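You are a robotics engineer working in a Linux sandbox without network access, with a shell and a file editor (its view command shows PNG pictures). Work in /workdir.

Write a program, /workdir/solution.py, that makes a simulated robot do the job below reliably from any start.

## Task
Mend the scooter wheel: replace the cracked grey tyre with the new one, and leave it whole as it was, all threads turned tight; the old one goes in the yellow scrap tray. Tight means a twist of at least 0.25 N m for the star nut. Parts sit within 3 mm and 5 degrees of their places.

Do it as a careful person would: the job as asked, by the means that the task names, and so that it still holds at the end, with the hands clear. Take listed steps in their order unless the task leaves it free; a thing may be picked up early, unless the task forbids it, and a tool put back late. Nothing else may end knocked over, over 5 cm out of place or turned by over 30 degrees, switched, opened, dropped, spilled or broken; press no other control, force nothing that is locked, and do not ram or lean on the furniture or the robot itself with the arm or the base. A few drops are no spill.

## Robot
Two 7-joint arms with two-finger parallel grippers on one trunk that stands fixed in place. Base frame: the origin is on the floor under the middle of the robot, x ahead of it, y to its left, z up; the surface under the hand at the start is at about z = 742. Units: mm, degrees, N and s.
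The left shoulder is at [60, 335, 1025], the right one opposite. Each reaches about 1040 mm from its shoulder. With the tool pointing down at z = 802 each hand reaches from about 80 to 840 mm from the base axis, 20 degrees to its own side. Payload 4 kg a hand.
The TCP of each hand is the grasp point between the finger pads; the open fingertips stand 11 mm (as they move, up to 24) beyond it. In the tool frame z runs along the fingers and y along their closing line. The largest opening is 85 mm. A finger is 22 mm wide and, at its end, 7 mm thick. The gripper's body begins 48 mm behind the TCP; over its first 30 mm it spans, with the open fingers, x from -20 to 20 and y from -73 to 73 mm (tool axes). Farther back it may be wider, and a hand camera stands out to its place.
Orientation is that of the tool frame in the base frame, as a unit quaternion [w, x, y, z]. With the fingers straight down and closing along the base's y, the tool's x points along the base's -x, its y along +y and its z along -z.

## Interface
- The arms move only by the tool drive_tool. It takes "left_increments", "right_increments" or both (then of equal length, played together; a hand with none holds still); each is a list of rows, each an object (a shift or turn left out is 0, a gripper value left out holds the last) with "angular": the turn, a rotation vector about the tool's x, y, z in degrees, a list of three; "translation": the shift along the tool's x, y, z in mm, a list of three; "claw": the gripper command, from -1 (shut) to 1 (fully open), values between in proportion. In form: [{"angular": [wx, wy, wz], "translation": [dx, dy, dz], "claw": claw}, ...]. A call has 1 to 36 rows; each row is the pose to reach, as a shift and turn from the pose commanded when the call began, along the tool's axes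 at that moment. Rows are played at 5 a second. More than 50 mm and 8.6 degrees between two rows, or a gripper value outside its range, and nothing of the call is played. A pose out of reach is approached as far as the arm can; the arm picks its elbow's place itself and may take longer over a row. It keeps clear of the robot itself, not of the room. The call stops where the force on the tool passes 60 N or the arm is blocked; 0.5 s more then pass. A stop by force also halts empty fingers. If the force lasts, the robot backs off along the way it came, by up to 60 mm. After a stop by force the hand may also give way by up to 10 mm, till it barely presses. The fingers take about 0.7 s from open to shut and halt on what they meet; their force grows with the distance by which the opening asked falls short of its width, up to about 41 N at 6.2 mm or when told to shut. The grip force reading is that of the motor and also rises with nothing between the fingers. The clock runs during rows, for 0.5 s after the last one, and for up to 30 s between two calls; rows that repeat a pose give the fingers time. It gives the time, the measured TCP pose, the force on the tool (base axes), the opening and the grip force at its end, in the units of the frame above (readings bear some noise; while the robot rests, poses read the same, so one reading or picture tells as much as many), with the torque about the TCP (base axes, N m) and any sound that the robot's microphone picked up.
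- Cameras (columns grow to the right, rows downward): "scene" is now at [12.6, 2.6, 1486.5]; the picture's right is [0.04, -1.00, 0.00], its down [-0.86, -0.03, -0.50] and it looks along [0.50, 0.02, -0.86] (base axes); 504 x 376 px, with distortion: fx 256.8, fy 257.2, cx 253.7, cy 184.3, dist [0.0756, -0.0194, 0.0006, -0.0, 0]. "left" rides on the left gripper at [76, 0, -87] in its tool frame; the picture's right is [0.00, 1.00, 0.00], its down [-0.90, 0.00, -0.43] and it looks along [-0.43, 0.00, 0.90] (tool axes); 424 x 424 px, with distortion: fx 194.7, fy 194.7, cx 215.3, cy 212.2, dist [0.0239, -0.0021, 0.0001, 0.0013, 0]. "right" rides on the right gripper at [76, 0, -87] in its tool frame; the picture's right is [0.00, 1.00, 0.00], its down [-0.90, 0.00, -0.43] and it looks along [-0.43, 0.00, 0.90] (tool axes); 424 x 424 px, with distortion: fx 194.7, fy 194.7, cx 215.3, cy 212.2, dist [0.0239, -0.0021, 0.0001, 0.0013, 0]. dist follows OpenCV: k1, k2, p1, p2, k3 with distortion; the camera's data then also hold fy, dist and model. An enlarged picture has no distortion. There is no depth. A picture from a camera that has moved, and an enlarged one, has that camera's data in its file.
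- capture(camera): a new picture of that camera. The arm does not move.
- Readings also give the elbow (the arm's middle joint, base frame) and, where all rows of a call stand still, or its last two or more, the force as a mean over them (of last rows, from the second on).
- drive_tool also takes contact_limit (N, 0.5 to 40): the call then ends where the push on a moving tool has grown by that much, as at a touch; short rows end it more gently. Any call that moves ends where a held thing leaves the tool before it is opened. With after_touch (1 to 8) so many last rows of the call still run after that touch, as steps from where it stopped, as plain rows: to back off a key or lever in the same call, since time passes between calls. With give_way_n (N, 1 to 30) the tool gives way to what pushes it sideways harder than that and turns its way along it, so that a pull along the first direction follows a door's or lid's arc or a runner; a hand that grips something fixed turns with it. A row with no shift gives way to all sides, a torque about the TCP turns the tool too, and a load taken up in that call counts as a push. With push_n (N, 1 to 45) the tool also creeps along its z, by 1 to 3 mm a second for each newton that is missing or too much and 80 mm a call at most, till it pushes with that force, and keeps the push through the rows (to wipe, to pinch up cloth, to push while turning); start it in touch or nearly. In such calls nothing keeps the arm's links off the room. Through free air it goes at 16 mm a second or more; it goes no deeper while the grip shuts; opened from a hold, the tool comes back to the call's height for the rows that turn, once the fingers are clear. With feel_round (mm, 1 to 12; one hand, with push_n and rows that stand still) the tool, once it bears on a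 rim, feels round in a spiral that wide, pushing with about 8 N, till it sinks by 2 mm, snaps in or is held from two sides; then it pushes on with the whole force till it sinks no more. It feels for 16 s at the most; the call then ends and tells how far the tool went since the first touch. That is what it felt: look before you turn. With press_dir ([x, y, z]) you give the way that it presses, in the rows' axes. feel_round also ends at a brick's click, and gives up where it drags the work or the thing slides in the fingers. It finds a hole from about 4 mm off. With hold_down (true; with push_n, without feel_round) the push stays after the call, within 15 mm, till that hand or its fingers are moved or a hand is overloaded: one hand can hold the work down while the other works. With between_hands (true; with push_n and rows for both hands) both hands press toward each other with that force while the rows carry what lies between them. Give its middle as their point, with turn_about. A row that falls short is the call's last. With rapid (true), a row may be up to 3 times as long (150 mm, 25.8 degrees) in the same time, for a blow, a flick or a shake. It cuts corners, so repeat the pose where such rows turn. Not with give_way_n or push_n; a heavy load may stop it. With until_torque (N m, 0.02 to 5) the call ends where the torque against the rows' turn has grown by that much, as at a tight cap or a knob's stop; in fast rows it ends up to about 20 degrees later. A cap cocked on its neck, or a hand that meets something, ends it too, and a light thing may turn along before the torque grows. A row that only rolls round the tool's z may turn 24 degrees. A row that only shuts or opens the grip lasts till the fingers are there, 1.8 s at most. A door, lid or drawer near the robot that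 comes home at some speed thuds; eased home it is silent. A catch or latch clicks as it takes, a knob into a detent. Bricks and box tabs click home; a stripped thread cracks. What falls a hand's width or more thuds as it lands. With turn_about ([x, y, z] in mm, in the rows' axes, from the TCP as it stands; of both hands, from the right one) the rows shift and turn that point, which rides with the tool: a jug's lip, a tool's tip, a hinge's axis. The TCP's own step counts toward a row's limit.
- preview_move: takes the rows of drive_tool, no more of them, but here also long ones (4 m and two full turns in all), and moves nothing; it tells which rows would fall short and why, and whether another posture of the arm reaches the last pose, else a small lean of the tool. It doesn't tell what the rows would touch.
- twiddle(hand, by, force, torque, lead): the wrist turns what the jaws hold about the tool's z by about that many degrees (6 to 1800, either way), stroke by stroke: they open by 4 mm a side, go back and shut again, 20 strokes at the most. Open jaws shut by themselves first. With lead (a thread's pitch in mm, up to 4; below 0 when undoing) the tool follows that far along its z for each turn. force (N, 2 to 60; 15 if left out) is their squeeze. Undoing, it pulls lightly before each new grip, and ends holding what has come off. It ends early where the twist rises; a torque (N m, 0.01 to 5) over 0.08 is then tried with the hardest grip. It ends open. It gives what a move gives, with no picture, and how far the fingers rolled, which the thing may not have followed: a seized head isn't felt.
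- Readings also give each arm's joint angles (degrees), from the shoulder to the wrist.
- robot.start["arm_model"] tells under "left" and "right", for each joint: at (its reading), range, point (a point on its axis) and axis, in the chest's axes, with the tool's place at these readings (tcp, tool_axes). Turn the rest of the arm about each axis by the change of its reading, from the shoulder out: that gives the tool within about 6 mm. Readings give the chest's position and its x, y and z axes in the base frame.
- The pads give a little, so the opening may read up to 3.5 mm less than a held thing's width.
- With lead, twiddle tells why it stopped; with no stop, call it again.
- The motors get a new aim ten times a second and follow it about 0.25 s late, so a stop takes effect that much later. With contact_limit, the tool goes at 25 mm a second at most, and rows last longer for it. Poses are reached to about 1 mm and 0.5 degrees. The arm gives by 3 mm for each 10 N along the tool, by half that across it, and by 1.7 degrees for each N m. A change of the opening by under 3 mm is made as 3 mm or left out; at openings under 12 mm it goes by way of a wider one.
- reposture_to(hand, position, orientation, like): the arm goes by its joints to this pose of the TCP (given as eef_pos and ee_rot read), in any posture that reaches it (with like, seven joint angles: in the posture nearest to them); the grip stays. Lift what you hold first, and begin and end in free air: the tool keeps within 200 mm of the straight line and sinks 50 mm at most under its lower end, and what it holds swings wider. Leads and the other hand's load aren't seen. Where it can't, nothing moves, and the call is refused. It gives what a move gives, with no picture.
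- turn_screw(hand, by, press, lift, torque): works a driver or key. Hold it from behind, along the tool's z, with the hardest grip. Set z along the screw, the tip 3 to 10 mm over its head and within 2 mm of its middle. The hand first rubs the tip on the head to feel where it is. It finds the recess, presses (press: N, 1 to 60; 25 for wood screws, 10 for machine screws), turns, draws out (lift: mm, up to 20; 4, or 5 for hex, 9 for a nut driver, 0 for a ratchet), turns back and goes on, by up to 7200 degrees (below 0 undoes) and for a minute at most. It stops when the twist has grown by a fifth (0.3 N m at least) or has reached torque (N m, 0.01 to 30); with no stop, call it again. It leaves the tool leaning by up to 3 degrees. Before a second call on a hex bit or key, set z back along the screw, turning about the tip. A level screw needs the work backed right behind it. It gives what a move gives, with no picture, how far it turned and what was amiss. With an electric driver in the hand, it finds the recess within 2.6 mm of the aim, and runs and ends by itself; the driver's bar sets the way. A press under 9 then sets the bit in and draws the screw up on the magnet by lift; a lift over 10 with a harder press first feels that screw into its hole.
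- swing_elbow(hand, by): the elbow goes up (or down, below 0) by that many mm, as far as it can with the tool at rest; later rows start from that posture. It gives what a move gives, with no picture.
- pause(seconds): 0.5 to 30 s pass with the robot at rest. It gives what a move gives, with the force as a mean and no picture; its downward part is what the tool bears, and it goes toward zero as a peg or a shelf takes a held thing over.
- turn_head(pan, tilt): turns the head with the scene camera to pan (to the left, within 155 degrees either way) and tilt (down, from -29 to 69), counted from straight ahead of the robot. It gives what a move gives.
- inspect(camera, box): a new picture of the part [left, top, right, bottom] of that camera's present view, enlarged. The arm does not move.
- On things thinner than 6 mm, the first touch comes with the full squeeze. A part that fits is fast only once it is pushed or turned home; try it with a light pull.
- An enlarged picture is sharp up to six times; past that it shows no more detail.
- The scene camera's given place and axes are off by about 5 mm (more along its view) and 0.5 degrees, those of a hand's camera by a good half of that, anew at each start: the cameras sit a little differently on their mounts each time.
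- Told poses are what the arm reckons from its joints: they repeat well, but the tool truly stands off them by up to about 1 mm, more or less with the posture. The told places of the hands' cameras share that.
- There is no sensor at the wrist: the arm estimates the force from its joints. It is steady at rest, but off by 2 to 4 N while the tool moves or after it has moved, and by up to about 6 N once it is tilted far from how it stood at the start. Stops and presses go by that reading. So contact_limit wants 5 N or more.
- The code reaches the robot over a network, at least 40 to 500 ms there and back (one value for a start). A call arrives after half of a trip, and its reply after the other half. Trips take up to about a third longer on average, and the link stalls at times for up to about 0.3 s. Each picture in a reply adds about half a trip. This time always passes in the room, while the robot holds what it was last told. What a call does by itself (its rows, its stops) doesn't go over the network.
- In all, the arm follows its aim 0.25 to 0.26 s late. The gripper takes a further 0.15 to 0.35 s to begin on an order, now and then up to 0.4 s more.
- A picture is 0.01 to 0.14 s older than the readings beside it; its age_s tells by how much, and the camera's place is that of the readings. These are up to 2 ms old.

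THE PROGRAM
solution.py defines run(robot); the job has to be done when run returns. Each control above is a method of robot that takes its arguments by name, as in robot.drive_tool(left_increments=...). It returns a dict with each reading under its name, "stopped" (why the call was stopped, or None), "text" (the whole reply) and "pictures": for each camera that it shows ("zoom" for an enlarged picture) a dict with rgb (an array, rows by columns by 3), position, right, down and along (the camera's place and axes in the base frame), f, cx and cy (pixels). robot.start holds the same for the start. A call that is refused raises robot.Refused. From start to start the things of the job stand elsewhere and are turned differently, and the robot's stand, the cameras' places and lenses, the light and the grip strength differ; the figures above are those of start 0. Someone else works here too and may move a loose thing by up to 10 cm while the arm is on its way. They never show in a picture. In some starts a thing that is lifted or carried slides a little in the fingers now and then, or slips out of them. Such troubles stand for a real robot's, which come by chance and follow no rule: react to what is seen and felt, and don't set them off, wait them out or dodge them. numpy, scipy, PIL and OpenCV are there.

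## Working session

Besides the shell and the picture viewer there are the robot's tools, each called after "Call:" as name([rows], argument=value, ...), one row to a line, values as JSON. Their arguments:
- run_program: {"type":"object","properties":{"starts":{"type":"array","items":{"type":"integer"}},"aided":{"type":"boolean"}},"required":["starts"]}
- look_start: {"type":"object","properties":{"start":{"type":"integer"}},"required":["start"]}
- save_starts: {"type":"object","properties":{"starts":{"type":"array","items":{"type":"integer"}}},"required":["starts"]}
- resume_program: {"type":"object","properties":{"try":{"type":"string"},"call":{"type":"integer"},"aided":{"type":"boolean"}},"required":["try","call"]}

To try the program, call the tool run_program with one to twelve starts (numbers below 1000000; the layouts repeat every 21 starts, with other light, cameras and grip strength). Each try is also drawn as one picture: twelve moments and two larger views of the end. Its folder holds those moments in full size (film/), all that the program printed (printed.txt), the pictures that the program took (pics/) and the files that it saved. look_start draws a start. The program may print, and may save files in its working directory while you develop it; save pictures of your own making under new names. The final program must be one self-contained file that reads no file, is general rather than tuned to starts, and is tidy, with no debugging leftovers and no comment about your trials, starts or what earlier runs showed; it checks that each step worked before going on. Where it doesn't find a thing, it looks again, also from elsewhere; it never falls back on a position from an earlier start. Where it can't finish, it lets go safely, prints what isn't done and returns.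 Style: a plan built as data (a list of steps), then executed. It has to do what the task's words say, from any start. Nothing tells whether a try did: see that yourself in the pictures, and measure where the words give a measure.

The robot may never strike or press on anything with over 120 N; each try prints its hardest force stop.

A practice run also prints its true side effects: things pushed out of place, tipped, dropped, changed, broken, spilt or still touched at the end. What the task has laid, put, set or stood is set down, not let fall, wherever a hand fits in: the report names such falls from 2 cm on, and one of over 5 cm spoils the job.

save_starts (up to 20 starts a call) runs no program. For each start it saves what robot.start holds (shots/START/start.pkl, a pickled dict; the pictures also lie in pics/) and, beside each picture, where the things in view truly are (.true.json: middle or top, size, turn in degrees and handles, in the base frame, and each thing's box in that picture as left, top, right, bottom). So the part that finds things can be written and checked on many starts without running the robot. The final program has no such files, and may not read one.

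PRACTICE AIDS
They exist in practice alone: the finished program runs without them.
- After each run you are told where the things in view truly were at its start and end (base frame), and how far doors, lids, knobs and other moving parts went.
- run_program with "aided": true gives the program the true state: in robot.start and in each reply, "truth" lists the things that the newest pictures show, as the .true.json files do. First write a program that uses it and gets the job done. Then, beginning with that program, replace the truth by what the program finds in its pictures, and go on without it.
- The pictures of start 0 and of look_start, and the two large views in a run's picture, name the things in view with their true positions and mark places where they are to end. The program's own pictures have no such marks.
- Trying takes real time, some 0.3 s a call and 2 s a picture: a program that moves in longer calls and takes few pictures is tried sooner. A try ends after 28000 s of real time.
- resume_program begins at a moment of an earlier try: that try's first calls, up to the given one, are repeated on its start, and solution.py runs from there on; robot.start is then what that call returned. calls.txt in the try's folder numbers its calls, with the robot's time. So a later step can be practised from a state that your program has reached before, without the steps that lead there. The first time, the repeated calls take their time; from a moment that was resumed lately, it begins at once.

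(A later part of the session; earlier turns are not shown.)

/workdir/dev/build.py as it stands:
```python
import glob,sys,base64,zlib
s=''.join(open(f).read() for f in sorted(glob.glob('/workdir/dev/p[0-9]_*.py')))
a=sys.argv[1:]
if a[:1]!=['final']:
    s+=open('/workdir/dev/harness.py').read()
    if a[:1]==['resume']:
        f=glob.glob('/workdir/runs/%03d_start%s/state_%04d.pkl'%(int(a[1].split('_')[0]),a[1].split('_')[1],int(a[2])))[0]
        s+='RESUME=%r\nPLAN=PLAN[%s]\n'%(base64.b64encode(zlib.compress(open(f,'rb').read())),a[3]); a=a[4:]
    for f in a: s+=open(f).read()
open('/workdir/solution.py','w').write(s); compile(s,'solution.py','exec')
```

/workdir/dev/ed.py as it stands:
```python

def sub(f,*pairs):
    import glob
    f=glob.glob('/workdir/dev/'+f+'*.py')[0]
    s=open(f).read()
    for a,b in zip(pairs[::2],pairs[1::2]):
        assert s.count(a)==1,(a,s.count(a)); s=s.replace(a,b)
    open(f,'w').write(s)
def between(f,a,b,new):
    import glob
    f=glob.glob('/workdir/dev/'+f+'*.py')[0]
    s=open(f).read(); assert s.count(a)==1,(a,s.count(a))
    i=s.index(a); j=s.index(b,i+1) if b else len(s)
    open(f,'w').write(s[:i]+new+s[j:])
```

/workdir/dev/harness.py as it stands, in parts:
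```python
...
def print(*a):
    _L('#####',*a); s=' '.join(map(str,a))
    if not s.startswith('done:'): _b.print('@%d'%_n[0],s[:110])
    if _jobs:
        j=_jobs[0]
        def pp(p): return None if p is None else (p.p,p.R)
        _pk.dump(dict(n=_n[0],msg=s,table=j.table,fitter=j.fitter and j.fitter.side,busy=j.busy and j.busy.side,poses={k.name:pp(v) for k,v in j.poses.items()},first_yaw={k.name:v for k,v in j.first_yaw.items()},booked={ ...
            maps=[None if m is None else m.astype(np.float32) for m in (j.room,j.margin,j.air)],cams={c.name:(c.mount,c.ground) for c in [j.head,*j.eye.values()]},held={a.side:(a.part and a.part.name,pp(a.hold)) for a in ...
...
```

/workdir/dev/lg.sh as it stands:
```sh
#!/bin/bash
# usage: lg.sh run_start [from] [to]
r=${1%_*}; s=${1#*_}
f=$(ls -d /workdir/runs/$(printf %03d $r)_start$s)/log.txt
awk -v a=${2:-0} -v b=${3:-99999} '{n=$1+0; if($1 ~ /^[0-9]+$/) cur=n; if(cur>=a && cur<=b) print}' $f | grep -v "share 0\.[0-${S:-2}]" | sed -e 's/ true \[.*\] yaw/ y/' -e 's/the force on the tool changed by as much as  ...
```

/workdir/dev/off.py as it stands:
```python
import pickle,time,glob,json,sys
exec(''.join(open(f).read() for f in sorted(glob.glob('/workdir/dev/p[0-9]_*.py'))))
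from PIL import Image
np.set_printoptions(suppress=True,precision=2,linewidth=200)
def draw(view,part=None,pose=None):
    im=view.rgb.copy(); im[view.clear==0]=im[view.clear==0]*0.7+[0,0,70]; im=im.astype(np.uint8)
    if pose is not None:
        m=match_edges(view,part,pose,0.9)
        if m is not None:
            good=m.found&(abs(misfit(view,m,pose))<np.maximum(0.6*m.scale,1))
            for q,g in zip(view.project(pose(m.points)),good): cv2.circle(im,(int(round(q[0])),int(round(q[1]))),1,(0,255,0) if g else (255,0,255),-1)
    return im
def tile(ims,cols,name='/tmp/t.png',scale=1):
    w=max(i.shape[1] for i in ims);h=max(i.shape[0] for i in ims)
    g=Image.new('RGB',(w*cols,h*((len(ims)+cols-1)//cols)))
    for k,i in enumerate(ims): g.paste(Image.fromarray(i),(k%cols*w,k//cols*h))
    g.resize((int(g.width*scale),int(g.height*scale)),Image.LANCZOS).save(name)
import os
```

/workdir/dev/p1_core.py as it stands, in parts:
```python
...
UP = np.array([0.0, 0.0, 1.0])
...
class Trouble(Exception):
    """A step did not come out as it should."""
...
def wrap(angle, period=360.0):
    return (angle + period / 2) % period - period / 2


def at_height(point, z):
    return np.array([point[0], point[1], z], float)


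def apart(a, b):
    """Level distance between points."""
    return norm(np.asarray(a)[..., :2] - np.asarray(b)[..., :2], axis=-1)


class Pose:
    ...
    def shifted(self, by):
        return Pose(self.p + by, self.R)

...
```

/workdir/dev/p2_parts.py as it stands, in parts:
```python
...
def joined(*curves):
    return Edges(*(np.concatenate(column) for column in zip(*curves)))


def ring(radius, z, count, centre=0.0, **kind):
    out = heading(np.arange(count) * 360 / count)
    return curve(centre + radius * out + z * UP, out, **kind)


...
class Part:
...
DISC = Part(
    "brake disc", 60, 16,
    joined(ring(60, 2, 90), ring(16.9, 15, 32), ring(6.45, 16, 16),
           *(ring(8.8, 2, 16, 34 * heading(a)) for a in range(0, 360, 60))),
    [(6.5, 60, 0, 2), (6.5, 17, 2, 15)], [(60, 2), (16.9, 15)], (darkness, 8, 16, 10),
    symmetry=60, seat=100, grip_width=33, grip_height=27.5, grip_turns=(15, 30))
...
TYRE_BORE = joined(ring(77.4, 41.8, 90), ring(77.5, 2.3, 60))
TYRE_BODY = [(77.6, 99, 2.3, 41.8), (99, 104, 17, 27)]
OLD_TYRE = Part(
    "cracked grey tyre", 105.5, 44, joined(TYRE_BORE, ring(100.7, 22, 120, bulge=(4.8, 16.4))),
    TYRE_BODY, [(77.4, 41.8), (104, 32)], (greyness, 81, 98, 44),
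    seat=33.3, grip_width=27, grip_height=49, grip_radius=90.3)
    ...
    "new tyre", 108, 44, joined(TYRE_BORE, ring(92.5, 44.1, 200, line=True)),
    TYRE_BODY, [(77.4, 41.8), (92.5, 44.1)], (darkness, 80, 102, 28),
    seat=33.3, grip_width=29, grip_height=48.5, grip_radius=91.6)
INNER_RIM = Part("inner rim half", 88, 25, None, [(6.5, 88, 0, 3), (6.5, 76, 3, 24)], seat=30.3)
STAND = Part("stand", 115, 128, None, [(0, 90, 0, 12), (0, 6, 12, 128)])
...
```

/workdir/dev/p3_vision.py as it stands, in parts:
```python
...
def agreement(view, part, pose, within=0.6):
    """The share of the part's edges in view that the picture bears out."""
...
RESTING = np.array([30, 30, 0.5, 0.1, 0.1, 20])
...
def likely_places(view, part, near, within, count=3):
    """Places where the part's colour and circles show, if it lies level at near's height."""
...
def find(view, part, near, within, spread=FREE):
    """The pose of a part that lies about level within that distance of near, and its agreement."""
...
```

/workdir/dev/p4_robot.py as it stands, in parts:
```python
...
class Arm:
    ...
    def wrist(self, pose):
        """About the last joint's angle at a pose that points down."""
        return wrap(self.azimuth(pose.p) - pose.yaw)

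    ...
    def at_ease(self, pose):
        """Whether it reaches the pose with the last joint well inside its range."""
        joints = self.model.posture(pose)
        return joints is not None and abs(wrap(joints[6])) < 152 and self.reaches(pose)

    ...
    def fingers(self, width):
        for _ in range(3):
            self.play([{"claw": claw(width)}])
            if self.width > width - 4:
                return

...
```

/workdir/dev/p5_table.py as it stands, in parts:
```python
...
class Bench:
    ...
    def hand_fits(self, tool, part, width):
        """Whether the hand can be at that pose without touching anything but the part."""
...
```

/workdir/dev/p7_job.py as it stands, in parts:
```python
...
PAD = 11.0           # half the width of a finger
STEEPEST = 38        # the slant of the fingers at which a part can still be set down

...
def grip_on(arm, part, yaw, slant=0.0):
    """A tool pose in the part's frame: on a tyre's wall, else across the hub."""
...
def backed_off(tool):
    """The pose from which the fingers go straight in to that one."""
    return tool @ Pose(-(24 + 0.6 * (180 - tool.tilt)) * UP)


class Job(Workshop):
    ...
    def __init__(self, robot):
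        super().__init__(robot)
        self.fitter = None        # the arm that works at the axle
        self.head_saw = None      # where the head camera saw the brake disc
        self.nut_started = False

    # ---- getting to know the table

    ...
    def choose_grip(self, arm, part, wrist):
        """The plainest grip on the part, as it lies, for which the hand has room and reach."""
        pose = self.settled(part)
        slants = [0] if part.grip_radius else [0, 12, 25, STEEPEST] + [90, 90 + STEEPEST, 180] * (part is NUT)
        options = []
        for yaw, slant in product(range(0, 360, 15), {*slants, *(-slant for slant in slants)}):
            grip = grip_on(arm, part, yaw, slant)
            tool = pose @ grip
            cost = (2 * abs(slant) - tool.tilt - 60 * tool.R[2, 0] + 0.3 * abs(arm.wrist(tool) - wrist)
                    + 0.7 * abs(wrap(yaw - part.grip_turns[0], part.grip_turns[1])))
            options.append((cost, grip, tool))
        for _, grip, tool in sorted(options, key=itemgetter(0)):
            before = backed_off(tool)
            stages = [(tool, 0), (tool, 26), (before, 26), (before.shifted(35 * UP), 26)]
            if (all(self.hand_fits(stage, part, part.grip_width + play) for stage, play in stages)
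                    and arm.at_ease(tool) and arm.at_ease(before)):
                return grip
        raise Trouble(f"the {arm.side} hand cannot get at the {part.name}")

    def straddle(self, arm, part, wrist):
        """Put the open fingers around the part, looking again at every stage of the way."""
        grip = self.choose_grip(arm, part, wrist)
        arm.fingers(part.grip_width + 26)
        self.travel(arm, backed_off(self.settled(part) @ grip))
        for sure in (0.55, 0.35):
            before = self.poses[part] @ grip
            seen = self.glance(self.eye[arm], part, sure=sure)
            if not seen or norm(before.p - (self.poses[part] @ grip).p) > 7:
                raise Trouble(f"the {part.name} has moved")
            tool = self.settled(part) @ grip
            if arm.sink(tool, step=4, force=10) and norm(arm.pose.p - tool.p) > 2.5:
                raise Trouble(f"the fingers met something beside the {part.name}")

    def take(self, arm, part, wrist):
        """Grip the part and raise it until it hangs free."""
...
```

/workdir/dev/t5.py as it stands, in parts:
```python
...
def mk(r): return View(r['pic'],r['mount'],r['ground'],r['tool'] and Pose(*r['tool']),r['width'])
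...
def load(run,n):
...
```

View /workdir/runs/026_start1/film.png

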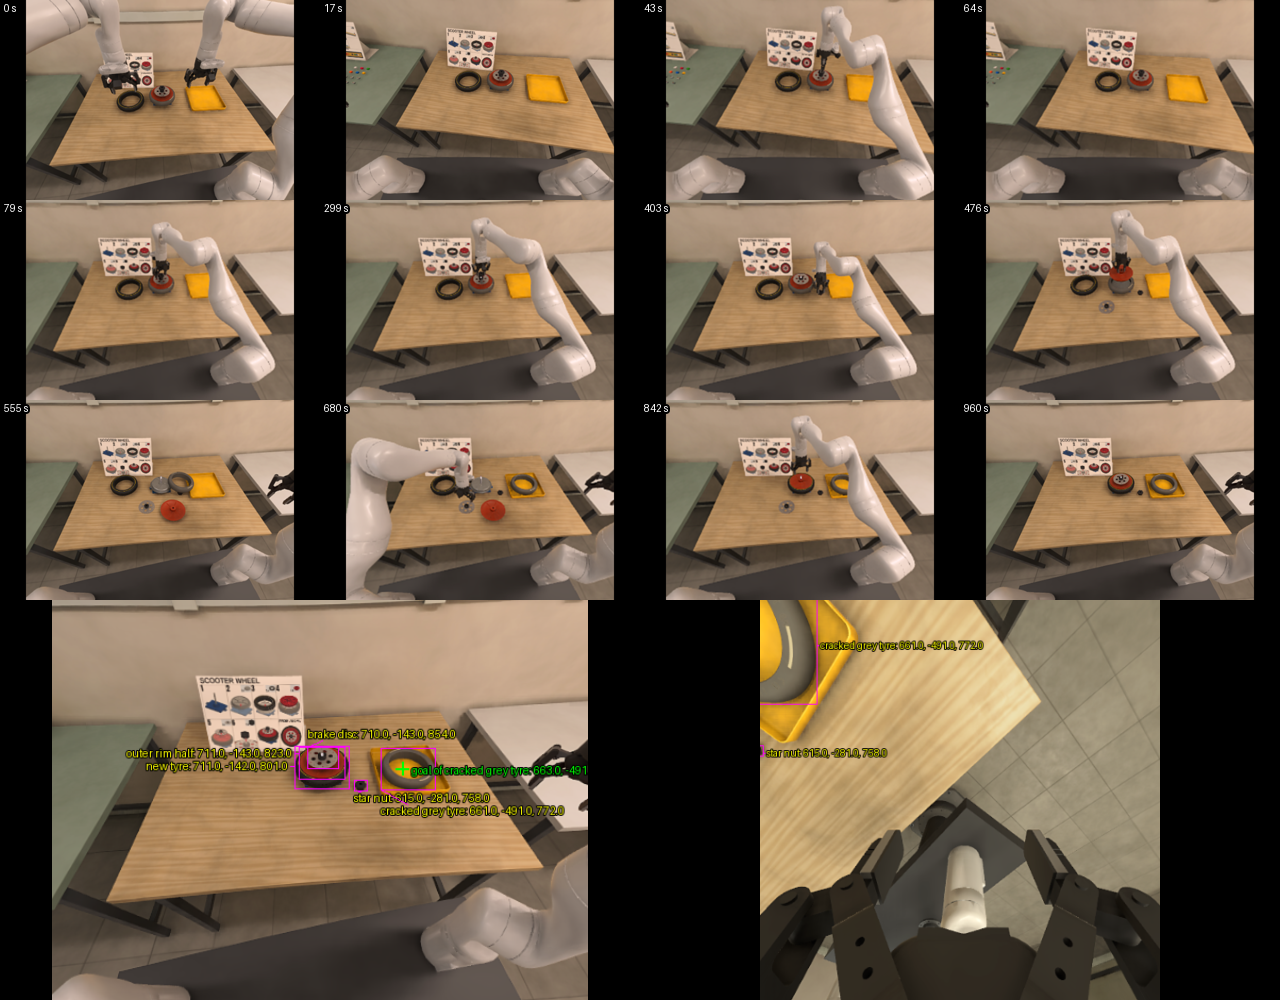

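```bash
cd /workdir/dev && python - <<'E'
from ed import *
between('p7','        options = []\n','        raise Trouble(f"the {arm.side} hand cannot get at','''
        def cost(yaw, slant):
            tool = pose @ grip_on(arm, part, yaw, slant)
            failures = sum(np.allclose(tool.R, other.R, atol=0.3) and apart(tool.p, other.p) < 15
                           for other in self.failed_grips)
            return (2 * abs(slant) - tool.tilt - 60 * tool.R[2, 0] + 0.3 * abs(arm.wrist(tool) - wrist)
                    + 0.7 * abs(wrap(yaw - part.grip_turns[0], part.grip_turns[1])) + 40 * failures)

        options = product(range(0, 360, 15), {*slants, *(-slant for slant in slants)})
        for spare, option in product((9, 0), sorted(options, key=lambda option: cost(*option))):
            grip = grip_on(arm, part, *option)
            tool = pose @ grip
            before, aside = backed_off(tool), spare * at_height(tool.R[:, 1], 0)
            stages = [tool.shifted(aside), tool.shifted(-aside), before, before.shifted(35 * UP)]
            if (self.hand_fits(tool, part, part.grip_width)
                    and all(self.hand_fits(stage, part, part.grip_width + PLAY) for stage in stages)
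                    and arm.at_ease(tool) and arm.at_ease(before)):
                return grip
''')
sub('p7','''        arm.fingers(part.grip_width + 26)
''','''        self.failed_grips.append(self.poses[part] @ grip)
        arm.fingers(part.grip_width + PLAY)
''','''                raise Trouble(f"the fingers met something beside the {part.name}")
''','''                raise Trouble(f"the fingers met something beside the {part.name}")
        self.failed_grips.pop()
''','''        self.nut_started = False

    # ---- getting''','''        self.failed_grips = []    # tool poses that the hand did not get to
        self.nut_started = False

    # ---- getting''','''STEEPEST = 38 ''','''PLAY = 26.0          # how much wider than a part the fingers are opened for it
STEEPEST = 38 ''')
sub('p2','TYRE_BODY = [(77.6, 99, 2.3, 41.8), (99, 104, 17, 27)]\n','TYRE_WALL = (77.6, 99, 2.3, 41.8)\n',
'    TYRE_BODY, [(77.4, 41.8), (104, 32)]','    [TYRE_WALL, (99, 104, 17, 27)], [(77.4, 41.8), (104, 32)]',
'    TYRE_BODY, [(77.4, 41.8), (92.5, 44.1)]','    [TYRE_WALL, (99, 107, 10, 34)], [(77.4, 41.8), (92.5, 44.1)]')
E
python build.py; ls /workdir/shots | sort -n | paste -s
```

```text
0	1	2	3	4	5	6	7	8	9	10	11	12	13	14	15	16	17	18	19	21	22	24	32	35	37	40	43	61	82
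```

Call:
run_program(starts=[100,101,102,103,105,106,107,108,109,110])

```text
start 100: the program ran to its end; ended at 877 s after 255 calls; force stops 0; side effects: none; picture: runs/027_start100/film.png
truly, at the start (base frame, mm): new tyre middle [694.0, 174.0, 759.0], turned -52.0 degrees; outer rim half middle [718.0, -134.0, 814.0], turned -98.0 degrees; brake disc middle [718.0, -134.0, 845.0], turned -98.0 degrees; star nut middle [718.0, -134.0, 865.0], turned -98.0 degrees; cracked grey tyre middle [718.0, -134.0, 792.0], turned -98.0 degrees; yellow scrap tray top [661.0, -479.0, 741.0], turned 82.0 degrees; yellow scrap tray middle [661.0, -479.0, 752.0], turned -98.0 degrees
truly, at the end (base frame, mm): new tyre middle [718.0, -135.0, 792.0], turned -81.0 degrees; outer rim half middle [718.0, -134.0, 814.0], turned -98.0 degrees; brake disc middle [718.0, -134.0, 845.0], turned -97.0 degrees; star nut middle [718.0, -134.0, 865.0], turned 19.0 degrees; cracked grey tyre middle [662.0, -479.0, 763.0], turned -129.0 degrees; yellow scrap tray top [661.0, -479.0, 741.0], turned 82.0 degrees

start 101: the program ran to its end; ended at 860 s after 281 calls; force stops 0; side effects: none; picture: runs/027_start101/film.png
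truly, at the start (base frame, mm): new tyre middle [511.0, 468.0, 753.0], turned -25.0 degrees; outer rim half middle [697.0, 149.0, 809.0], turned -81.0 degrees; brake disc middle [697.0, 149.0, 839.0], turned -81.0 degrees; star nut middle [697.0, 149.0, 859.0], turned -81.0 degrees; cracked grey tyre middle [697.0, 149.0, 786.0], turned -81.0 degrees; yellow scrap tray top [745.0, -198.0, 735.0], turned 99.0 degrees
truly, at the end (base frame, mm): new tyre middle [697.0, 148.0, 786.0], turned -60.0 degrees; outer rim half middle [697.0, 148.0, 809.0], turned -81.0 degrees; brake disc middle [698.0, 148.0, 839.0], turned -81.0 degrees; star nut middle [697.0, 149.0, 859.0], turned 34.0 degrees; cracked grey tyre middle [743.0, -195.0, 757.0], turned -112.0 degrees; yellow scrap tray top [745.0, -198.0, 735.0], turned 99.0 degrees
@80 trouble (take off the outer rim half): stopped in row 13 (left hand): the held thing left the tool; the comman

start 102: the program ran to its end; ended at 800 s after 239 calls; force stops 0; side effects: none; picture: runs/027_start102/film.png
truly, at the start (base frame, mm): new tyre middle [513.0, 364.0, 759.0], turned 167.0 degrees; outer rim half middle [663.0, -42.0, 814.0], turned -87.0 degrees; brake disc middle [663.0, -42.0, 845.0], turned -87.0 degrees; star nut middle [663.0, -42.0, 865.0], turned -87.0 degrees; cracked grey tyre middle [663.0, -42.0, 792.0], turned -87.0 degrees; yellow scrap tray top [669.0, -392.0, 741.0], turned 93.0 degrees
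truly, at the end (base frame, mm): inner rim half middle [662.0, -42.0, 779.0], turned -87.0 degrees; new tyre middle [663.0, -42.0, 792.0], turned 136.0 degrees; outer rim half middle [662.0, -42.0, 814.0], turned -87.0 degrees; brake disc middle [663.0, -42.0, 845.0], turned -87.0 degrees; star nut middle [663.0, -42.0, 865.0], turned 27.0 degrees; cracked grey tyre middle [674.0, -390.0, 763.0], turned -123.0 degrees; yellow scrap tray top [669.0, -394.0, 741.0], turned 92.0 degrees

start 103: the program ran to its end; ended at 807 s after 246 calls; force stops 0; side effects: none; picture: runs/027_start103/film.png
truly, at the start (base frame, mm): new tyre middle [592.0, 346.0, 757.0], turned 108.0 degrees; outer rim half middle [709.0, 64.0, 812.0], turned -87.0 degrees; brake disc middle [709.0, 64.0, 843.0], turned -87.0 degrees; star nut middle [709.0, 64.0, 863.0], turned -87.0 degrees; cracked grey tyre middle [709.0, 64.0, 790.0], turned -87.0 degrees; yellow scrap tray top [720.0, -286.0, 739.0], turned 93.0 degrees
truly, at the end (base frame, mm): new tyre middle [709.0, 65.0, 790.0], turned 86.0 degrees; outer rim half middle [709.0, 65.0, 812.0], turned -86.0 degrees; brake disc middle [709.0, 64.0, 843.0], turned -87.0 degrees; star nut middle [709.0, 64.0, 863.0], turned 32.0 degrees; cracked grey tyre middle [728.0, -287.0, 761.0], turned -113.0 degrees; yellow scrap tray top [721.0, -286.0, 739.0], turned 94.0 degrees

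start 105: the program ran to its end; ended at 760 s after 266 calls; force stops 0; side effects: none; picture: runs/027_start105/film.png
truly, at the start (base frame, mm): new tyre middle [521.0, 294.0, 764.0], turned -161.0 degrees; outer rim half middle [660.0, 45.0, 820.0], turned -87.0 degrees; brake disc middle [660.0, 45.0, 850.0], turned -87.0 degrees; star nut middle [660.0, 45.0, 870.0], turned -87.0 degrees; cracked grey tyre middle [660.0, 45.0, 797.0], turned -87.0 degrees; yellow scrap tray top [669.0, -305.0, 746.0], turned 93.0 degrees; yellow scrap tray middle [669.0, -305.0, 757.0], turned -87.0 degrees
truly, at the end (base frame, mm): inner rim half middle [659.0, 45.0, 785.0], turned -86.0 degrees; new tyre middle [659.0, 46.0, 797.0], turned 175.0 degrees; outer rim half middle [474.0, -102.0, 765.0], turned -120.0 degrees; brake disc middle [460.0, 99.0, 750.0], turned -91.0 degrees; star nut middle [360.0, 15.0, 754.0], turned 3.0 degrees; cracked grey tyre middle [673.0, -305.0, 768.0], turned -114.0 degrees; yellow scrap tray top [669.0, -305.0, 746.0], turned 93.0 degrees
@134 trouble (fit the new tyre): the new tyre has moved
@173 trouble (refit the outer rim half): the outer rim half stuck on its way down
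@190 trouble (refit the outer rim half): stopped in row 7 (left hand): the held thing left the tool; the commanded 
@214 trouble (refit the outer rim half): the outer rim half stuck on its way down
@236 trouble (refit the outer rim half): the outer rim half stuck on its way down
@260 trouble (refit the outer rim half): the outer rim half stuck on its way down
@266 not done: refit the outer rim half; refit the brake disc; refit the star nut and turn it tight; clear the hand

start 106: the program ran to its end; ended at 751 s after 222 calls; force stops 0; side effects: none; picture: runs/027_start106/film.png
truly, at the start (base frame, mm): new tyre middle [727.0, 113.0, 768.0], turned -109.0 degrees; outer rim half middle [710.0, -143.0, 823.0], turned -96.0 degrees; brake disc middle [710.0, -143.0, 854.0], turned -96.0 degrees; star nut middle [710.0, -143.0, 874.0], turned -96.0 degrees; cracked grey tyre middle [710.0, -143.0, 801.0], turned -96.0 degrees; yellow scrap tray top [662.0, -490.0, 750.0], turned 84.0 degrees
truly, at the end (base frame, mm): new tyre middle [711.0, -143.0, 801.0], turned -123.0 degrees; outer rim half middle [711.0, -143.0, 823.0], turned -97.0 degrees; brake disc middle [711.0, -143.0, 854.0], turned -96.0 degrees; star nut middle [710.0, -143.0, 874.0], turned 10.0 degrees; cracked grey tyre middle [661.0, -490.0, 772.0], turned -127.0 degrees; yellow scrap tray top [662.0, -490.0, 750.0], turned 84.0 degrees

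start 107: the program ran to its end; ended at 747 s after 226 calls; force stops 0; side effects: none; picture: runs/027_start107/film.png
truly, at the start (base frame, mm): new tyre middle [509.0, 434.0, 766.0], turned 106.0 degrees; outer rim half middle [665.0, 174.0, 822.0], turned -85.0 degrees; brake disc middle [665.0, 174.0, 852.0], turned -85.0 degrees; star nut middle [665.0, 174.0, 872.0], turned -85.0 degrees; cracked grey tyre middle [665.0, 174.0, 799.0], turned -85.0 degrees; yellow scrap tray top [685.0, -175.0, 748.0], turned 95.0 degrees; leaflet middle [822.0, 581.0, 877.0], turned -77.0 degrees
truly, at the end (base frame, mm): new tyre middle [665.0, 174.0, 799.0], turned 76.0 degrees; outer rim half middle [665.0, 174.0, 822.0], turned -85.0 degrees; brake disc middle [665.0, 174.0, 852.0], turned -85.0 degrees; star nut middle [665.0, 174.0, 872.0], turned -141.0 degrees; cracked grey tyre middle [685.0, -174.0, 770.0], turned -108.0 degrees; yellow scrap tray top [685.0, -175.0, 748.0], turned 95.0 degrees

start 108: the program ran to its end; ended at 856 s after 261 calls; force stops 0; side effects: none; picture: runs/027_start108/film.png
truly, at the start (base frame, mm): new tyre middle [552.0, 428.0, 762.0], turned -150.0 degrees; outer rim half middle [717.0, 186.0, 818.0], turned -81.0 degrees; brake disc middle [717.0, 186.0, 849.0], turned -81.0 degrees; star nut middle [717.0, 186.0, 869.0], turned -81.0 degrees; cracked grey tyre middle [717.0, 186.0, 795.0], turned -81.0 degrees; yellow scrap tray top [761.0, -162.0, 745.0], turned 99.0 degrees
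truly, at the end (base frame, mm): new tyre middle [717.0, 185.0, 795.0], turned -177.0 degrees; outer rim half middle [717.0, 185.0, 818.0], turned -82.0 degrees; brake disc middle [718.0, 186.0, 849.0], turned -81.0 degrees; star nut middle [717.0, 186.0, 869.0], turned 45.0 degrees; cracked grey tyre middle [762.0, -163.0, 766.0], turned -113.0 degrees; yellow scrap tray top [762.0, -161.0, 745.0], turned 99.0 degrees

start 109: the program ran to its end; ended at 162 s after 107 calls; force stops 0; side effects: none; picture: runs/027_start109/film.png
truly, at the start (base frame, mm): new tyre middle [635.0, 404.0, 771.0], turned -33.0 degrees; outer rim half middle [664.0, 27.0, 826.0], turned -88.0 degrees; brake disc middle [664.0, 27.0, 857.0], turned -88.0 degrees; star nut middle [664.0, 27.0, 877.0], turned -88.0 degrees; cracked grey tyre middle [664.0, 27.0, 804.0], turned -88.0 degrees; yellow scrap tray top [663.0, -324.0, 753.0], turned 92.0 degrees
truly, at the end (base frame, mm): new tyre middle [635.0, 404.0, 771.0], turned -33.0 degrees; outer rim half middle [664.0, 27.0, 826.0], turned -88.0 degrees; brake disc middle [664.0, 27.0, 857.0], turned -88.0 degrees; star nut middle [664.0, 27.0, 877.0], turned -88.0 degrees; cracked grey tyre middle [664.0, 27.0, 804.0], turned -88.0 degrees; yellow scrap tray top [663.0, -324.0, 753.0], turned 92.0 degrees
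@15 trouble (find the wheel): the wheel is not to be found
@30 trouble (find the wheel): the wheel is not to be found
@45 trouble (find the wheel): the wheel is not to be found
@62 trouble (measure the wheel): [1161.  182.  934.] is out of the left hand's reach
@73 trouble (measure the wheel): [1161.  182.  934.] is out of the left hand's reach
@83 trouble (measure the wheel): [1161.  182.  934.] is out of the left hand's reach
@93 trouble (measure the wheel): [1161.  182.  934.] is out of the left hand's reach
@103 trouble (measure the wheel): [1161.  182.  934.] is out of the left hand's reach
@107 not done: measure the wheel; survey the table; take off the star nut; take off the brake disc; take off the ou

start 110: the program ran to its end; ended at 751 s after 228 calls; force stops 0; side effects: none; picture: runs/027_start110/film.png
truly, at the start (base frame, mm): new tyre middle [612.0, 166.0, 758.0], turned 45.0 degrees; outer rim half middle [687.0, -123.0, 814.0], turned -100.0 degrees; brake disc middle [687.0, -123.0, 844.0], turned -100.0 degrees; star nut middle [687.0, -123.0, 864.0], turned -100.0 degrees; cracked grey tyre middle [687.0, -123.0, 791.0], turned -100.0 degrees; yellow scrap tray top [615.0, -465.0, 740.0], turned 80.0 degrees; yellow scrap tray middle [615.0, -465.0, 751.0], turned -100.0 degrees
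truly, at the end (base frame, mm): new tyre middle [687.0, -122.0, 791.0], turned 18.0 degrees; outer rim half middle [687.0, -123.0, 814.0], turned -100.0 degrees; brake disc middle [687.0, -123.0, 844.0], turned -100.0 degrees; star nut middle [687.0, -123.0, 864.0], turned 14.0 degrees; cracked grey tyre middle [616.0, -467.0, 762.0], turned -131.0 degrees; yellow scrap tray top [615.0, -465.0, 740.0], turned 80.0 degrees
```

```bash
cd /workdir/dev && W=230 S=7 ./lg.sh 27_105 146 175; W=230 S=7 ./lg.sh 27_105 211 214;  for s in 100 101 102 103 106 107 108 110; do echo $s; awk '/done: fit the new/,/done: refit the outer/' ../runs/027_start$s/log.txt | grep "slide_on/lower" | sed -e 's/the force on the tool.*/TOUCH/' -e 's/, / /g' | cut -c1-190; done
```

```text
146 t530 shift/take/fingers l [479.5 285.1 789.3] yaw -90.0 tilt 0.2 F [-1.0 -0.8 2.3] Tz 0.02 w 31.1 g 38.2 J347 -14 110 70
147 t531 shift/take l [479.5 285.6 804.0] yaw -90.0 tilt 0.3 F [0.5 -1.0 -1.2] Tz -0.13 w 31.1 g 37.7 J347 -15 109 71
    148 take/check_hold/glance new tyre [571.71 285.71 754.8 ] yaw -0.0 tilt 0.8 share 0.98 
149 t538 slide_on/line_up/travel l [573.8 84.8 853.1] yaw -115.5 tilt 0.6 F [-0.2 0.0 -2.5] Tz -0.19 w 30.8 g 37.9 J347 -22 75 77
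    150 line_up/check_hold/glance new tyre [659.85  45.86 802.23] yaw -25.5 tilt 3.1 share 0.88 
151 t540 slide_on/lower/sink l [576.6 85.2 844.5] yaw -115.5 tilt 1.6 F [2.8 -0.7 0.7] Tz -0.13 w 30.5 g 37.8 J347 -23 73 78
152 t542 slide_on/lower/sink l [576.2 85.2 833.8] yaw -115.5 tilt 2.5 F [2.6 -0.6 3.2] Tz -0.09 w 30.0 g 38.1 J347 -23 72 79
153 t544 slide_on/lower/sink l [575.2 85.2 827.3] yaw -115.0 tilt 3.4 F [5.1 -2.1 0.0] Tz -0.05 w 30.0 g 38.1 J347 -23 72 78 stopped in row 5: TOUCH
154 t546 slide_on/let_go/fingers l [575.0 85.4 826.9] yaw -115.0 tilt 3.3 F [1.1 -0.3 1.5] Tz 0.02 w 42.8 g 0.1 J347 -23 72 78
155 t547 slide_on/let_go/move l [576.7 85.5 857.8] yaw -114.9 tilt 4.1 F [0.8 -0.7 0.9] Tz -0.06 w 42.8 g 0.0 J347 -23 68 79
156 t550 locate/hover/travel l [658.5 46.2 910.5] yaw -115.4 tilt 0.4 F [-1.2 -1.4 2.7] Tz -0.22 w 42.8 g 0.1 J347 -22 39 83
157 t552 shift/locate/fingers l [658.4 45.9 910.6] yaw -115.4 tilt 0.2 F [0.0 -2.3 0.2] Tz -0.06 w 84.8 g 0.0 J347 -22 40 83
    158 shift/locate/glance new tyre [658.36  46.3  773.68] yaw -25.0 tilt 0.5 share 0.86 
##### done: fit the new tyre
159 t556 locate/hover/travel l [473.0 -101.3 831.8] yaw -46.3 tilt 0.3 F [0.8 0.3 0.8] Tz -0.14 w 84.8 g 0.1 J347 -6 69 -3
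    160 shift/locate/glance outer rim half [ 474.7  -100.46  740.79] yaw -47.7 tilt 0.2 share 0.95 
161 t558 take/straddle/fingers l [473.0 -101.3 831.8] yaw -46.3 tilt 0.3 F [0.9 0.3 0.8] Tz -0.1 w 64.7 g 0.1 J347 -6 69 -3
162 t560 take/straddle/travel l [475.3 -99.8 818.7] yaw -33.0 tilt 0.2 F [-0.5 0.5 2.4] Tz -0.07 w 64.7 g 0.1 J347 -3 70 -14
    163 take/straddle/glance outer rim half [ 474.7  -100.49  740.71] yaw -47.6 tilt 0.2 share 0.95 
164 t563 take/straddle/sink l [474.7 -100.5 795.1] yaw -32.5 tilt 0.2 F [-0.2 -0.5 1.0] Tz -0.1 w 64.7 g 0.1 J347 -3 71 -15
    165 take/straddle/glance outer rim half [ 474.66 -100.59  740.7 ] yaw -47.6 tilt 0.2 share 0.93 
166 t565 take/straddle/sink l [474.6 -100.6 795.4] yaw -32.5 tilt 0.6 F [0.2 -1.1 0.0] Tz -0.12 w 64.7 g 0.1 J347 -2 71 -16
167 t567 shift/take/fingers l [474.5 -100.6 795.3] yaw -32.5 tilt 0.6 F [0.1 -1.2 0.5] Tz -0.1 w 38.4 g 37.9 J347 -2 71 -16
168 t569 shift/take l [473.8 -100.7 810.5] yaw -32.5 tilt 0.5 F [-0.7 -1.3 -1.4] Tz -0.06 w 38.4 g 38.0 J347 -2 70 -16
    169 take/check_hold/glance outer rim half [ 473.86 -100.16  755.86] yaw -47.6 tilt 0.2 share 0.93 
170 t574 slide_on/line_up/travel l [660.0 45.8 929.6] yaw -11.5 tilt 0.3 F [-0.2 -0.8 -0.5] Tz -0.18 w 38.4 g 38.0 J347 2 37 -13
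    171 line_up/check_hold/glance outer rim half [660.04  45.63 875.17] yaw -26.6 tilt 0.2 share 0.96 
172 t578 slide_on/lower/sink l [659.9 45.0 915.4] yaw -11.5 tilt 0.4 F [-0.3 -1.6 -1.3] Tz 0.01 w 38.4 g 37.7 J347 2 38 -13
173 t582 slide_on/lower/sink l [659.4 45.1 875.7] yaw -12.0 tilt 0.4 F [-0.8 -1.5 -1.1] Tz -0.04 w 38.4 g 37.2 J347 2 44 -13 stopped in row 19: TOUCH
##### trouble (refit the outer rim half): the outer rim half stuck on its way down
174 t587 recover/travel l [475.1 -100.5 839.2] yaw -45.9 tilt 0.6 F [-0.4 2.0 0.3] Tz -0.09 w 38.4 g 37.1 J347 -6 68 -4
175 t592 recover/sink l [475.1 -100.9 795.2] yaw -45.9 tilt 0.4 F [-1.1 0.3 -1.0] Tz -0.02 w 38.4 g 37.6 J347 -6 70 -4 stopped in row 18: TOUCH
211 t643 slide_on/line_up/move l [659.7 45.5 930.2] yaw -11.8 tilt 0.4 F [1.5 -0.9 -0.9] Tz -0.1 w 38.4 g 37.8 J347 1 36 -13
    212 line_up/check_hold/glance outer rim half [659.76  45.52 875.5 ] yaw -27.0 tilt 0.2 share 0.96 
213 t646 slide_on/lower/sink l [659.3 45.3 916.5] yaw -11.8 tilt 0.4 F [1.4 -1.3 -1.2] Tz -0.08 w 38.4 g 37.4 J347 1 38 -13
214 t651 slide_on/lower/sink l [659.3 45.3 875.7] yaw -11.9 tilt 0.3 F [-1.7 0.7 -1.0] Tz -0.1 w 38.4 g 37.6 J347 1 45 -13 stopped in row 18: TOUCH
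##### trouble (refit the outer rim half): the outer rim half stuck on its way down
100
162 t542 slide_on/lower/sink r [717.6 -133.9 910.9] yaw 7.2 tilt 0.3 F [-1.5 -0.2 -4.5] Tz 0.05 w 38.4 g 38.3 J347 5 29 -8
163 t547 slide_on/lower/sink r [717.6 -134.3 850.0] yaw 7.2 tilt 0.4 F [-0.3 -0.2 -1.1] Tz 0.03 w 38.4 g 37.6 J347 5 37 -8
164 t550 slide_on/lower/sink r [717.6 -134.4 850.1] yaw 7.2 tilt 0.4 F [-0.8 -0.2 -1.9] Tz -0.01 w 38.4 g 37.8 J347 5 37 -8 stopped in row 6 (right hand): TOUCH
181 t578 slide_on/lower/sink r [722.3 -133.8 915.4] yaw 7.5 tilt 0.8 F [-0.7 1.0 -6.5] Tz -0.06 w 38.8 g 38.0 J347 5 21 -8
182 t582 slide_on/lower/sink r [722.4 -133.6 853.5] yaw 8.0 tilt 0.5 F [-0.2 -0.2 -3.4] Tz 0.03 w 38.8 g 37.8 J347 5 33 -7
183 t585 slide_on/lower/sink r [722.0 -134.1 850.1] yaw 7.5 tilt 0.3 F [-0.3 0.4 -1.9] Tz -0.02 w 38.8 g 38.6 J347 5 34 -8 stopped in row 6 (right hand): TOUCH
101
208 t582 slide_on/lower/sink l [697.9 147.1 903.7] yaw -5.4 tilt 0.1 F [0.1 -1.4 -2.3] Tz 0.04 w 38.4 g 44.0 J347 0 41 -10
209 t587 slide_on/lower/sink l [697.4 147.8 844.0] yaw -5.8 tilt 0.4 F [-0.7 -0.4 -1.7] Tz 0.05 w 38.4 g 44.4 J347 -0 47 -10
210 t590 slide_on/lower/sink l [697.3 147.0 839.8] yaw -5.8 tilt 0.5 F [-1.7 -0.6 -0.8] Tz 0.02 w 38.4 g 44.2 J347 -0 48 -10 stopped in row 7 (left hand): TOUCH
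102
165 t525 slide_on/lower/sink r [663.2 -41.6 911.6] yaw 17.9 tilt 0.5 F [-0.8 -0.8 -2.3] Tz -0.14 w 38.3 g 28.3 J347 6 37 -5
166 t530 slide_on/lower/sink r [663.4 -41.5 851.3] yaw 17.5 tilt 0.2 F [1.8 0.4 1.8] Tz 0.12 w 38.3 g 27.7 J347 6 44 -6
167 t532 slide_on/lower/sink r [662.6 -41.9 845.5] yaw 17.6 tilt 0.4 F [0.5 -0.9 -0.3] Tz 0.04 w 38.3 g 27.5 J347 6 44 -5 stopped in row 7 (right hand): TOUCH
103
169 t519 slide_on/lower/sink l [708.6 64.1 909.1] yaw -11.4 tilt 0.3 F [-0.5 -0.8 -1.0] Tz -0.02 w 38.5 g 42.1 J347 -1 15 -11
170 t524 slide_on/lower/sink l [709.5 63.3 849.0] yaw -11.4 tilt 0.5 F [-1.2 -0.5 -0.9] Tz 0.16 w 38.5 g 41.6 J347 -1 26 -11
171 t526 slide_on/lower/sink l [709.6 64.3 844.2] yaw -11.4 tilt 0.5 F [-2.3 -0.5 6.0] Tz 0.13 w 38.5 g 41.8 J347 -1 26 -11
106
149 t474 slide_on/lower/sink r [710.5 -142.6 919.4] yaw 8.6 tilt 0.6 F [0.5 0.6 -1.8] Tz -0.05 w 38.4 g 31.8 J347 5 31 -6
150 t479 slide_on/lower/sink r [710.5 -142.2 858.2] yaw 8.9 tilt 0.5 F [-1.8 -0.6 -4.1] Tz 0.0 w 38.4 g 31.9 J347 5 39 -5
151 t481 slide_on/lower/sink r [710.6 -142.6 854.4] yaw 8.6 tilt 0.5 F [-2.4 -0.5 -2.7] Tz 0.04 w 38.4 g 31.6 J347 5 40 -6 stopped in row 6 (right hand): TOUCH
107
153 t469 slide_on/lower/sink l [665.2 175.2 917.8] yaw -10.2 tilt 0.3 F [0.2 0.0 -0.2] Tz 0.09 w 38.4 g 34.8 J347 2 54 -3
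154 t474 slide_on/lower/sink l [665.1 174.7 857.3] yaw -10.2 tilt 0.3 F [0.4 -0.1 -0.2] Tz 0.09 w 38.4 g 34.9 J347 2 60 -3
155 t476 slide_on/lower/sink l [664.8 174.2 852.9] yaw -9.6 tilt 0.2 F [0.5 0.1 0.3] Tz 0.08 w 38.4 g 34.8 J347 2 60 -4 stopped in row 7 (left hand): TOUCH
108
190 t578 slide_on/lower/sink l [717.1 185.6 914.6] yaw -6.4 tilt 0.5 F [-0.5 0.8 -3.3] Tz 0.06 w 38.3 g 31.7 J347 -1 34 -6
191 t582 slide_on/lower/sink l [717.0 185.9 853.3] yaw -6.4 tilt 0.5 F [-0.6 2.1 -3.3] Tz 0.21 w 38.3 g 31.4 J347 -1 42 -6
192 t584 slide_on/lower/sink l [717.7 185.3 848.7] yaw -6.9 tilt 0.3 F [-0.8 -0.1 2.9] Tz 0.14 w 38.3 g 31.6 J347 -1 43 -6
110
157 t482 slide_on/lower/sink r [687.0 -122.8 915.9] yaw 4.8 tilt 0.5 F [-1.6 1.9 -2.1] Tz 0.1 w 38.5 g 33.7 J347 8 41 -10
158 t487 slide_on/lower/sink r [687.1 -122.5 854.8] yaw 4.8 tilt 0.2 F [-3.0 3.1 0.3] Tz 0.03 w 38.5 g 33.6 J347 8 47 -10
159 t490 slide_on/lower/sink r [687.2 -122.8 850.2] yaw 4.8 tilt 0.1 F [-1.7 0.4 -2.2] Tz 0.01 w 38.5 g 33.4 J347 7 48 -10 stopped in row 7 (right hand): TOUCH
```

```bash
cd /workdir/dev && head -30 ../runs/027_start109/log.txt | cut -c1-160; cat > t21.py <<'E'
from t5 import *
A=pickle.load(open('/workdir/runs/027_start109/views.pkl','rb'))
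ims=[]
for a in A[:4]:
    v=mk(a); f=max(a['fits'],key=lambda f:f[3]) if a['fits'] else None
    ims.append(draw(v,DISC,Pose(f[1],f[2])) if f else draw(v))
tile(ims,2)
E
python t21.py
```

```text
1 t8 find_wheel/swing_to l [260.2, 570.5, 1071.9] yaw 50.0 tilt 0.0 F [3.8, 0.1, 0.4] Tz -0.13 w 85.1 g 0.0 J347 9 101 1
2 t17 find_wheel/swing_to r [260.1, -569.9, 1072.2] yaw -50.3 tilt 0.1 F [-1.3, 0.6, -1.2] Tz 0.16 w 85.1 g 0.1 J347 7 101 0
    5 find_wheel/find brake disc [675.16  25.07 842.18] yaw 59.6 tilt 0.0 share 0.32 
    5 find_wheel/find brake disc [706.18  34.64 842.05] yaw 29.8 tilt 0.0 share 0.29 
    5 find_wheel/find brake disc [633.34  22.95 842.21] yaw 30.0 tilt 0.0 share 0.34 
    5 find_wheel/find brake disc [673.73  25.7  842.38] yaw 31.2 tilt 0.1 share 0.29 
    6 find_wheel/find brake disc [672.47  26.24 842.71] yaw 31.5 tilt 0.1 share 0.30 
    6 find_wheel/find brake disc [616.15  25.59 842.1 ] yaw -4.5 tilt 0.0 share 0.30 
    6 find_wheel/find brake disc [646.61  43.53 842.08] yaw 4.7 tilt 0.0 share 0.30 
    6 find_wheel/find brake disc [623.92  37.57 841.97] yaw 8.9 tilt 0.0 share 0.31 
    9 find_wheel/find brake disc [671.67  19.38 842.66] yaw 31.6 tilt 0.1 share 0.29 
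    9 find_wheel/find brake disc [711.21  18.69 842.  ] yaw 38.8 tilt 0.0 share 0.26 
    9 find_wheel/find brake disc [623.08  21.67 842.13] yaw 20.0 tilt 0.0 share 0.26 
    9 find_wheel/find brake disc [672.05  18.77 842.4 ] yaw 31.4 tilt 0.1 share 0.27 
    10 find_wheel/find brake disc [1108.18  182.67  842.13] yaw 25.7 tilt 0.0 share 0.40 
    11 find_wheel/find brake disc [671.4   19.9  842.57] yaw 31.9 tilt 0.1 share 0.30 
    11 find_wheel/find brake disc [615.13  21.46 841.92] yaw 23.2 tilt 0.0 share 0.30 
    11 find_wheel/find brake disc [652.     6.06 841.94] yaw 48.3 tilt 0.0 share 0.28 
    11 find_wheel/find brake disc [623.42  31.47 842.  ] yaw 29.1 tilt 0.0 share 0.31 
    14 find_wheel/find brake disc [669.48  33.12 842.58] yaw 31.4 tilt 0.1 share 0.32 
    14 find_wheel/find brake disc [710.14  36.76 841.98] yaw 18.1 tilt 0.0 share 0.31 
    14 find_wheel/find brake disc [622.24  23.24 841.98] yaw 27.6 tilt 0.0 share 0.30 
    14 find_wheel/find brake disc [669.33  33.13 842.67] yaw 31.4 tilt 0.1 share 0.32 
    15 find_wheel/find brake disc [669.08  33.   842.57] yaw 31.3 tilt 0.1 share 0.31 
    15 find_wheel/find brake disc [611.93  30.41 841.97] yaw 36.5 tilt 0.0 share 0.34 
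    15 find_wheel/find brake disc [653.12  21.57 841.92] yaw 38.8 tilt 0.0 share 0.28 
    15 find_wheel/find brake disc [625.38  16.45 842.03] yaw 49.3 tilt 0.0 share 0.25 
##### trouble (find the wheel): the wheel is not to be found
16 t31 find_wheel/swing_to l [260.3, 570.4, 1071.9] yaw 50.0 tilt 0.0 F [1.1, 2.6, -0.6] Tz -0.11 w 85.1 g 0.1 J347 9 101 1
17 t32 find_wheel/swing_to r [260.2, -570.1, 1072.2] yaw -50.3 tilt 0.1 F [-1.2, 0.6, -1.3] Tz 0.15 w 85.1 g 0.0 J347 7 101 0
```

View /tmp/t.png

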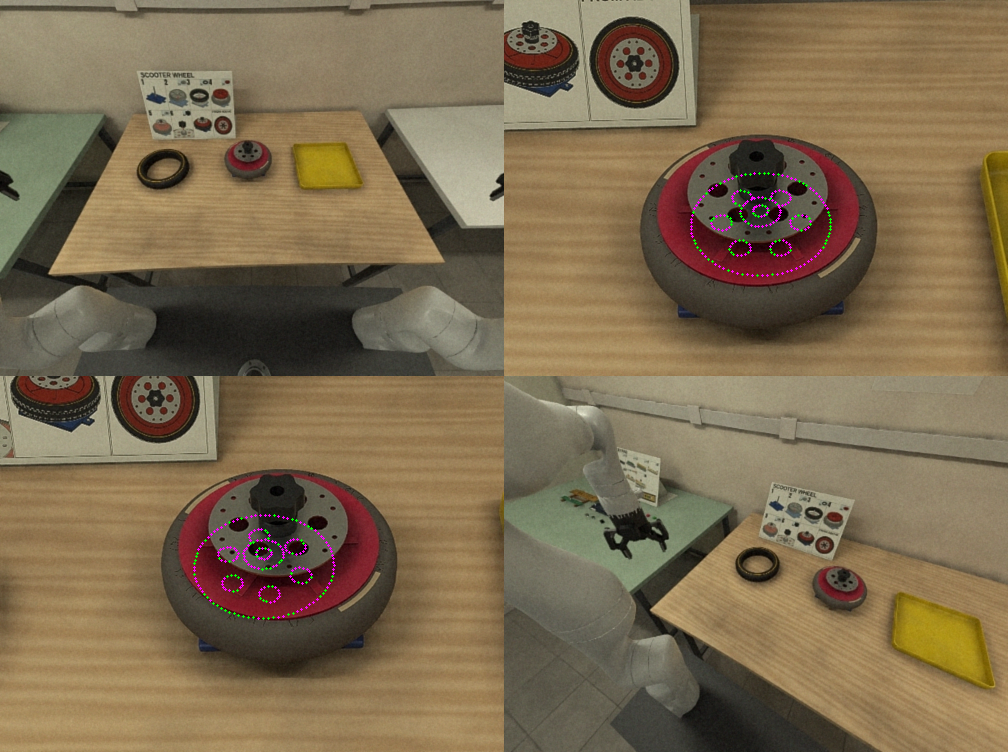

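```bash
cd /workdir/dev && python - <<'E'
from ed import *
sub('p2','''INNER_RIM = Part(''','''WHEEL = Part(
    "wheel", 105.5, 140,
    joined(ring(60, 102, 90), ring(87.9, 79.8, 120), ring(100.7, 55.3, 120, bulge=(4.8, 16.4))),
    [(0, 22, 102, 140), (0, 60, 100, 102), (0, 87, 75, 79), (0, 99, 35.6, 75), (99, 104, 50, 60)],
    [(88, 79.8), (60, 102)], (redness, 64, 85, 80), sure=0.5)
INNER_RIM = Part(''')
E
cat > t22.py <<'E'
from t5 import *
seen=set()
for d in sorted(glob.glob('/workdir/runs/02*/views.pkl')):
    s=d.split('start')[1].split('/')[0]
    if s in seen: continue
    seen.add(s); A=[a for a in pickle.load(open(d,'rb')) if 'find_wheel' in a['who']][:12]
    out=[]
    for a in A:
        v=mk(a)
        if a['who'].endswith('whole'):
            P=likely_places(v,WHEEL,np.array([600,0,742.]),600); out.append(str([p[:2].round().tolist() for p in P]))
        else:
            c=v.camera.R@np.r_[(v.size/2-v.centre)/v.focal,1]; place=at_height(v.camera.p+c*(850-v.camera.p[2])/c[2],742)
            pose,sh=find(v,WHEEL,place,40,RESTING); out.append('%s %.2f %.2f'%(pose.p[:2].round(),sh,agreement(v,WHEEL,pose,1.5)))
    print(s,*out)
E
python t22.py
```

```text
0 [[668.0, 55.0], [698.0, 344.0]] [664.  53.] 0.88 0.99
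3 [[717.0, 194.0], [805.0, 431.0], [668.0, 172.0]] [714. 193.] 0.89 0.94
11 [[687.0, 295.0], [802.0, 559.0], [845.0, 485.0]] [684. 293.] 0.85 0.96
14 [[723.0, -218.0], [1167.0, -191.0], [676.0, -191.0]] [ 720. -219.] 0.75 0.91
15 [[712.0, -134.0], [1137.0, -87.0], [905.0, -19.0]] [ 708. -134.] 0.77 0.95
16 [[712.0, -123.0], [1135.0, -104.0], [914.0, -33.0]] [ 708. -122.] 0.85 0.98
17 [[687.0, 145.0]] [686. 144.] 0.65 0.85
18 [[660.0, -52.0], [1023.0, 145.0]] [658. -55.] 0.59 0.75
22 [[709.0, -147.0], [1107.0, -71.0], [660.0, -125.0]] [ 703. -148.] 0.89 0.92
24 [[712.0, 191.0], [799.0, 425.0], [668.0, 161.0]] [712. 190.] 0.80 0.95
32 [[687.0, 303.0], [799.0, 565.0], [646.0, 267.0]] [682. 300.] 0.83 0.95
35 [[701.0, -232.0], [1121.0, -202.0], [657.0, -202.0]] [ 696. -231.] 0.70 0.87
1 [[709.0, -153.0], [1115.0, -82.0], [886.0, -8.0]] [ 706. -152.] 0.91 0.95
2 [[671.0, 180.0], [758.0, 455.0], [799.0, 382.0]] [667. 180.] 0.58 0.76
5 [[693.0, -123.0], [1055.0, -150.0], [649.0, -93.0]] [ 689. -124.] 0.91 0.95
100 [[717.0, -134.0], [1135.0, -117.0], [674.0, -104.0]] [ 716. -135.] 0.81 0.96
101 [[701.0, 145.0], [976.0, 466.0], [649.0, 155.0]] [699. 144.] 0.68 0.98
102 [[665.0, -38.0], [1039.0, 166.0], [835.0, 202.0]] [663. -38.] 0.92 0.99
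103 [[725.0, 63.0], [840.0, 311.0], [1077.0, 308.0]] [721.  63.] 0.89 0.99
105 [[663.0, 55.0], [676.0, 330.0], [900.0, 330.0]] [658.  54.] 0.89 0.95
106 [[715.0, -150.0], [1132.0, -79.0], [665.0, -128.0]] [ 709. -149.] 0.52 0.67
107 [[655.0, 177.0], [955.0, 483.0], [736.0, 450.0]] [650. 176.] 0.77 0.90
108 [[739.0, 183.0], [693.0, 155.0]] [735. 181.] 0.56 0.82
109 [[674.0, 27.0], [1113.0, 180.0], [630.0, -3.0]] [670.  29.] 0.45 0.65 [669.  29.] 0.40 0.58 [[674.0, 19.0], [1105.0, 180.0], [622.0, 33.0]] [669.  20.] 0.38 0.49 [1077.  175.] 0.30 0.37 [667.  21.] 0.35 0.55 [[671.0, 35.0], [1105.0, 207.0], [622.0, 14.0]] [667.  35.] 0.38 0.58 [666.  31.] 0.31 0.52 [[674.0, 27.0], [1113.0, 196.0], [625.0, 49.0]] [670.  29.] 0.42 0.64
110 [[687.0, -115.0], [1055.0, -142.0], [1162.0, -147.0]] [ 683. -116.] 0.90 0.97
```

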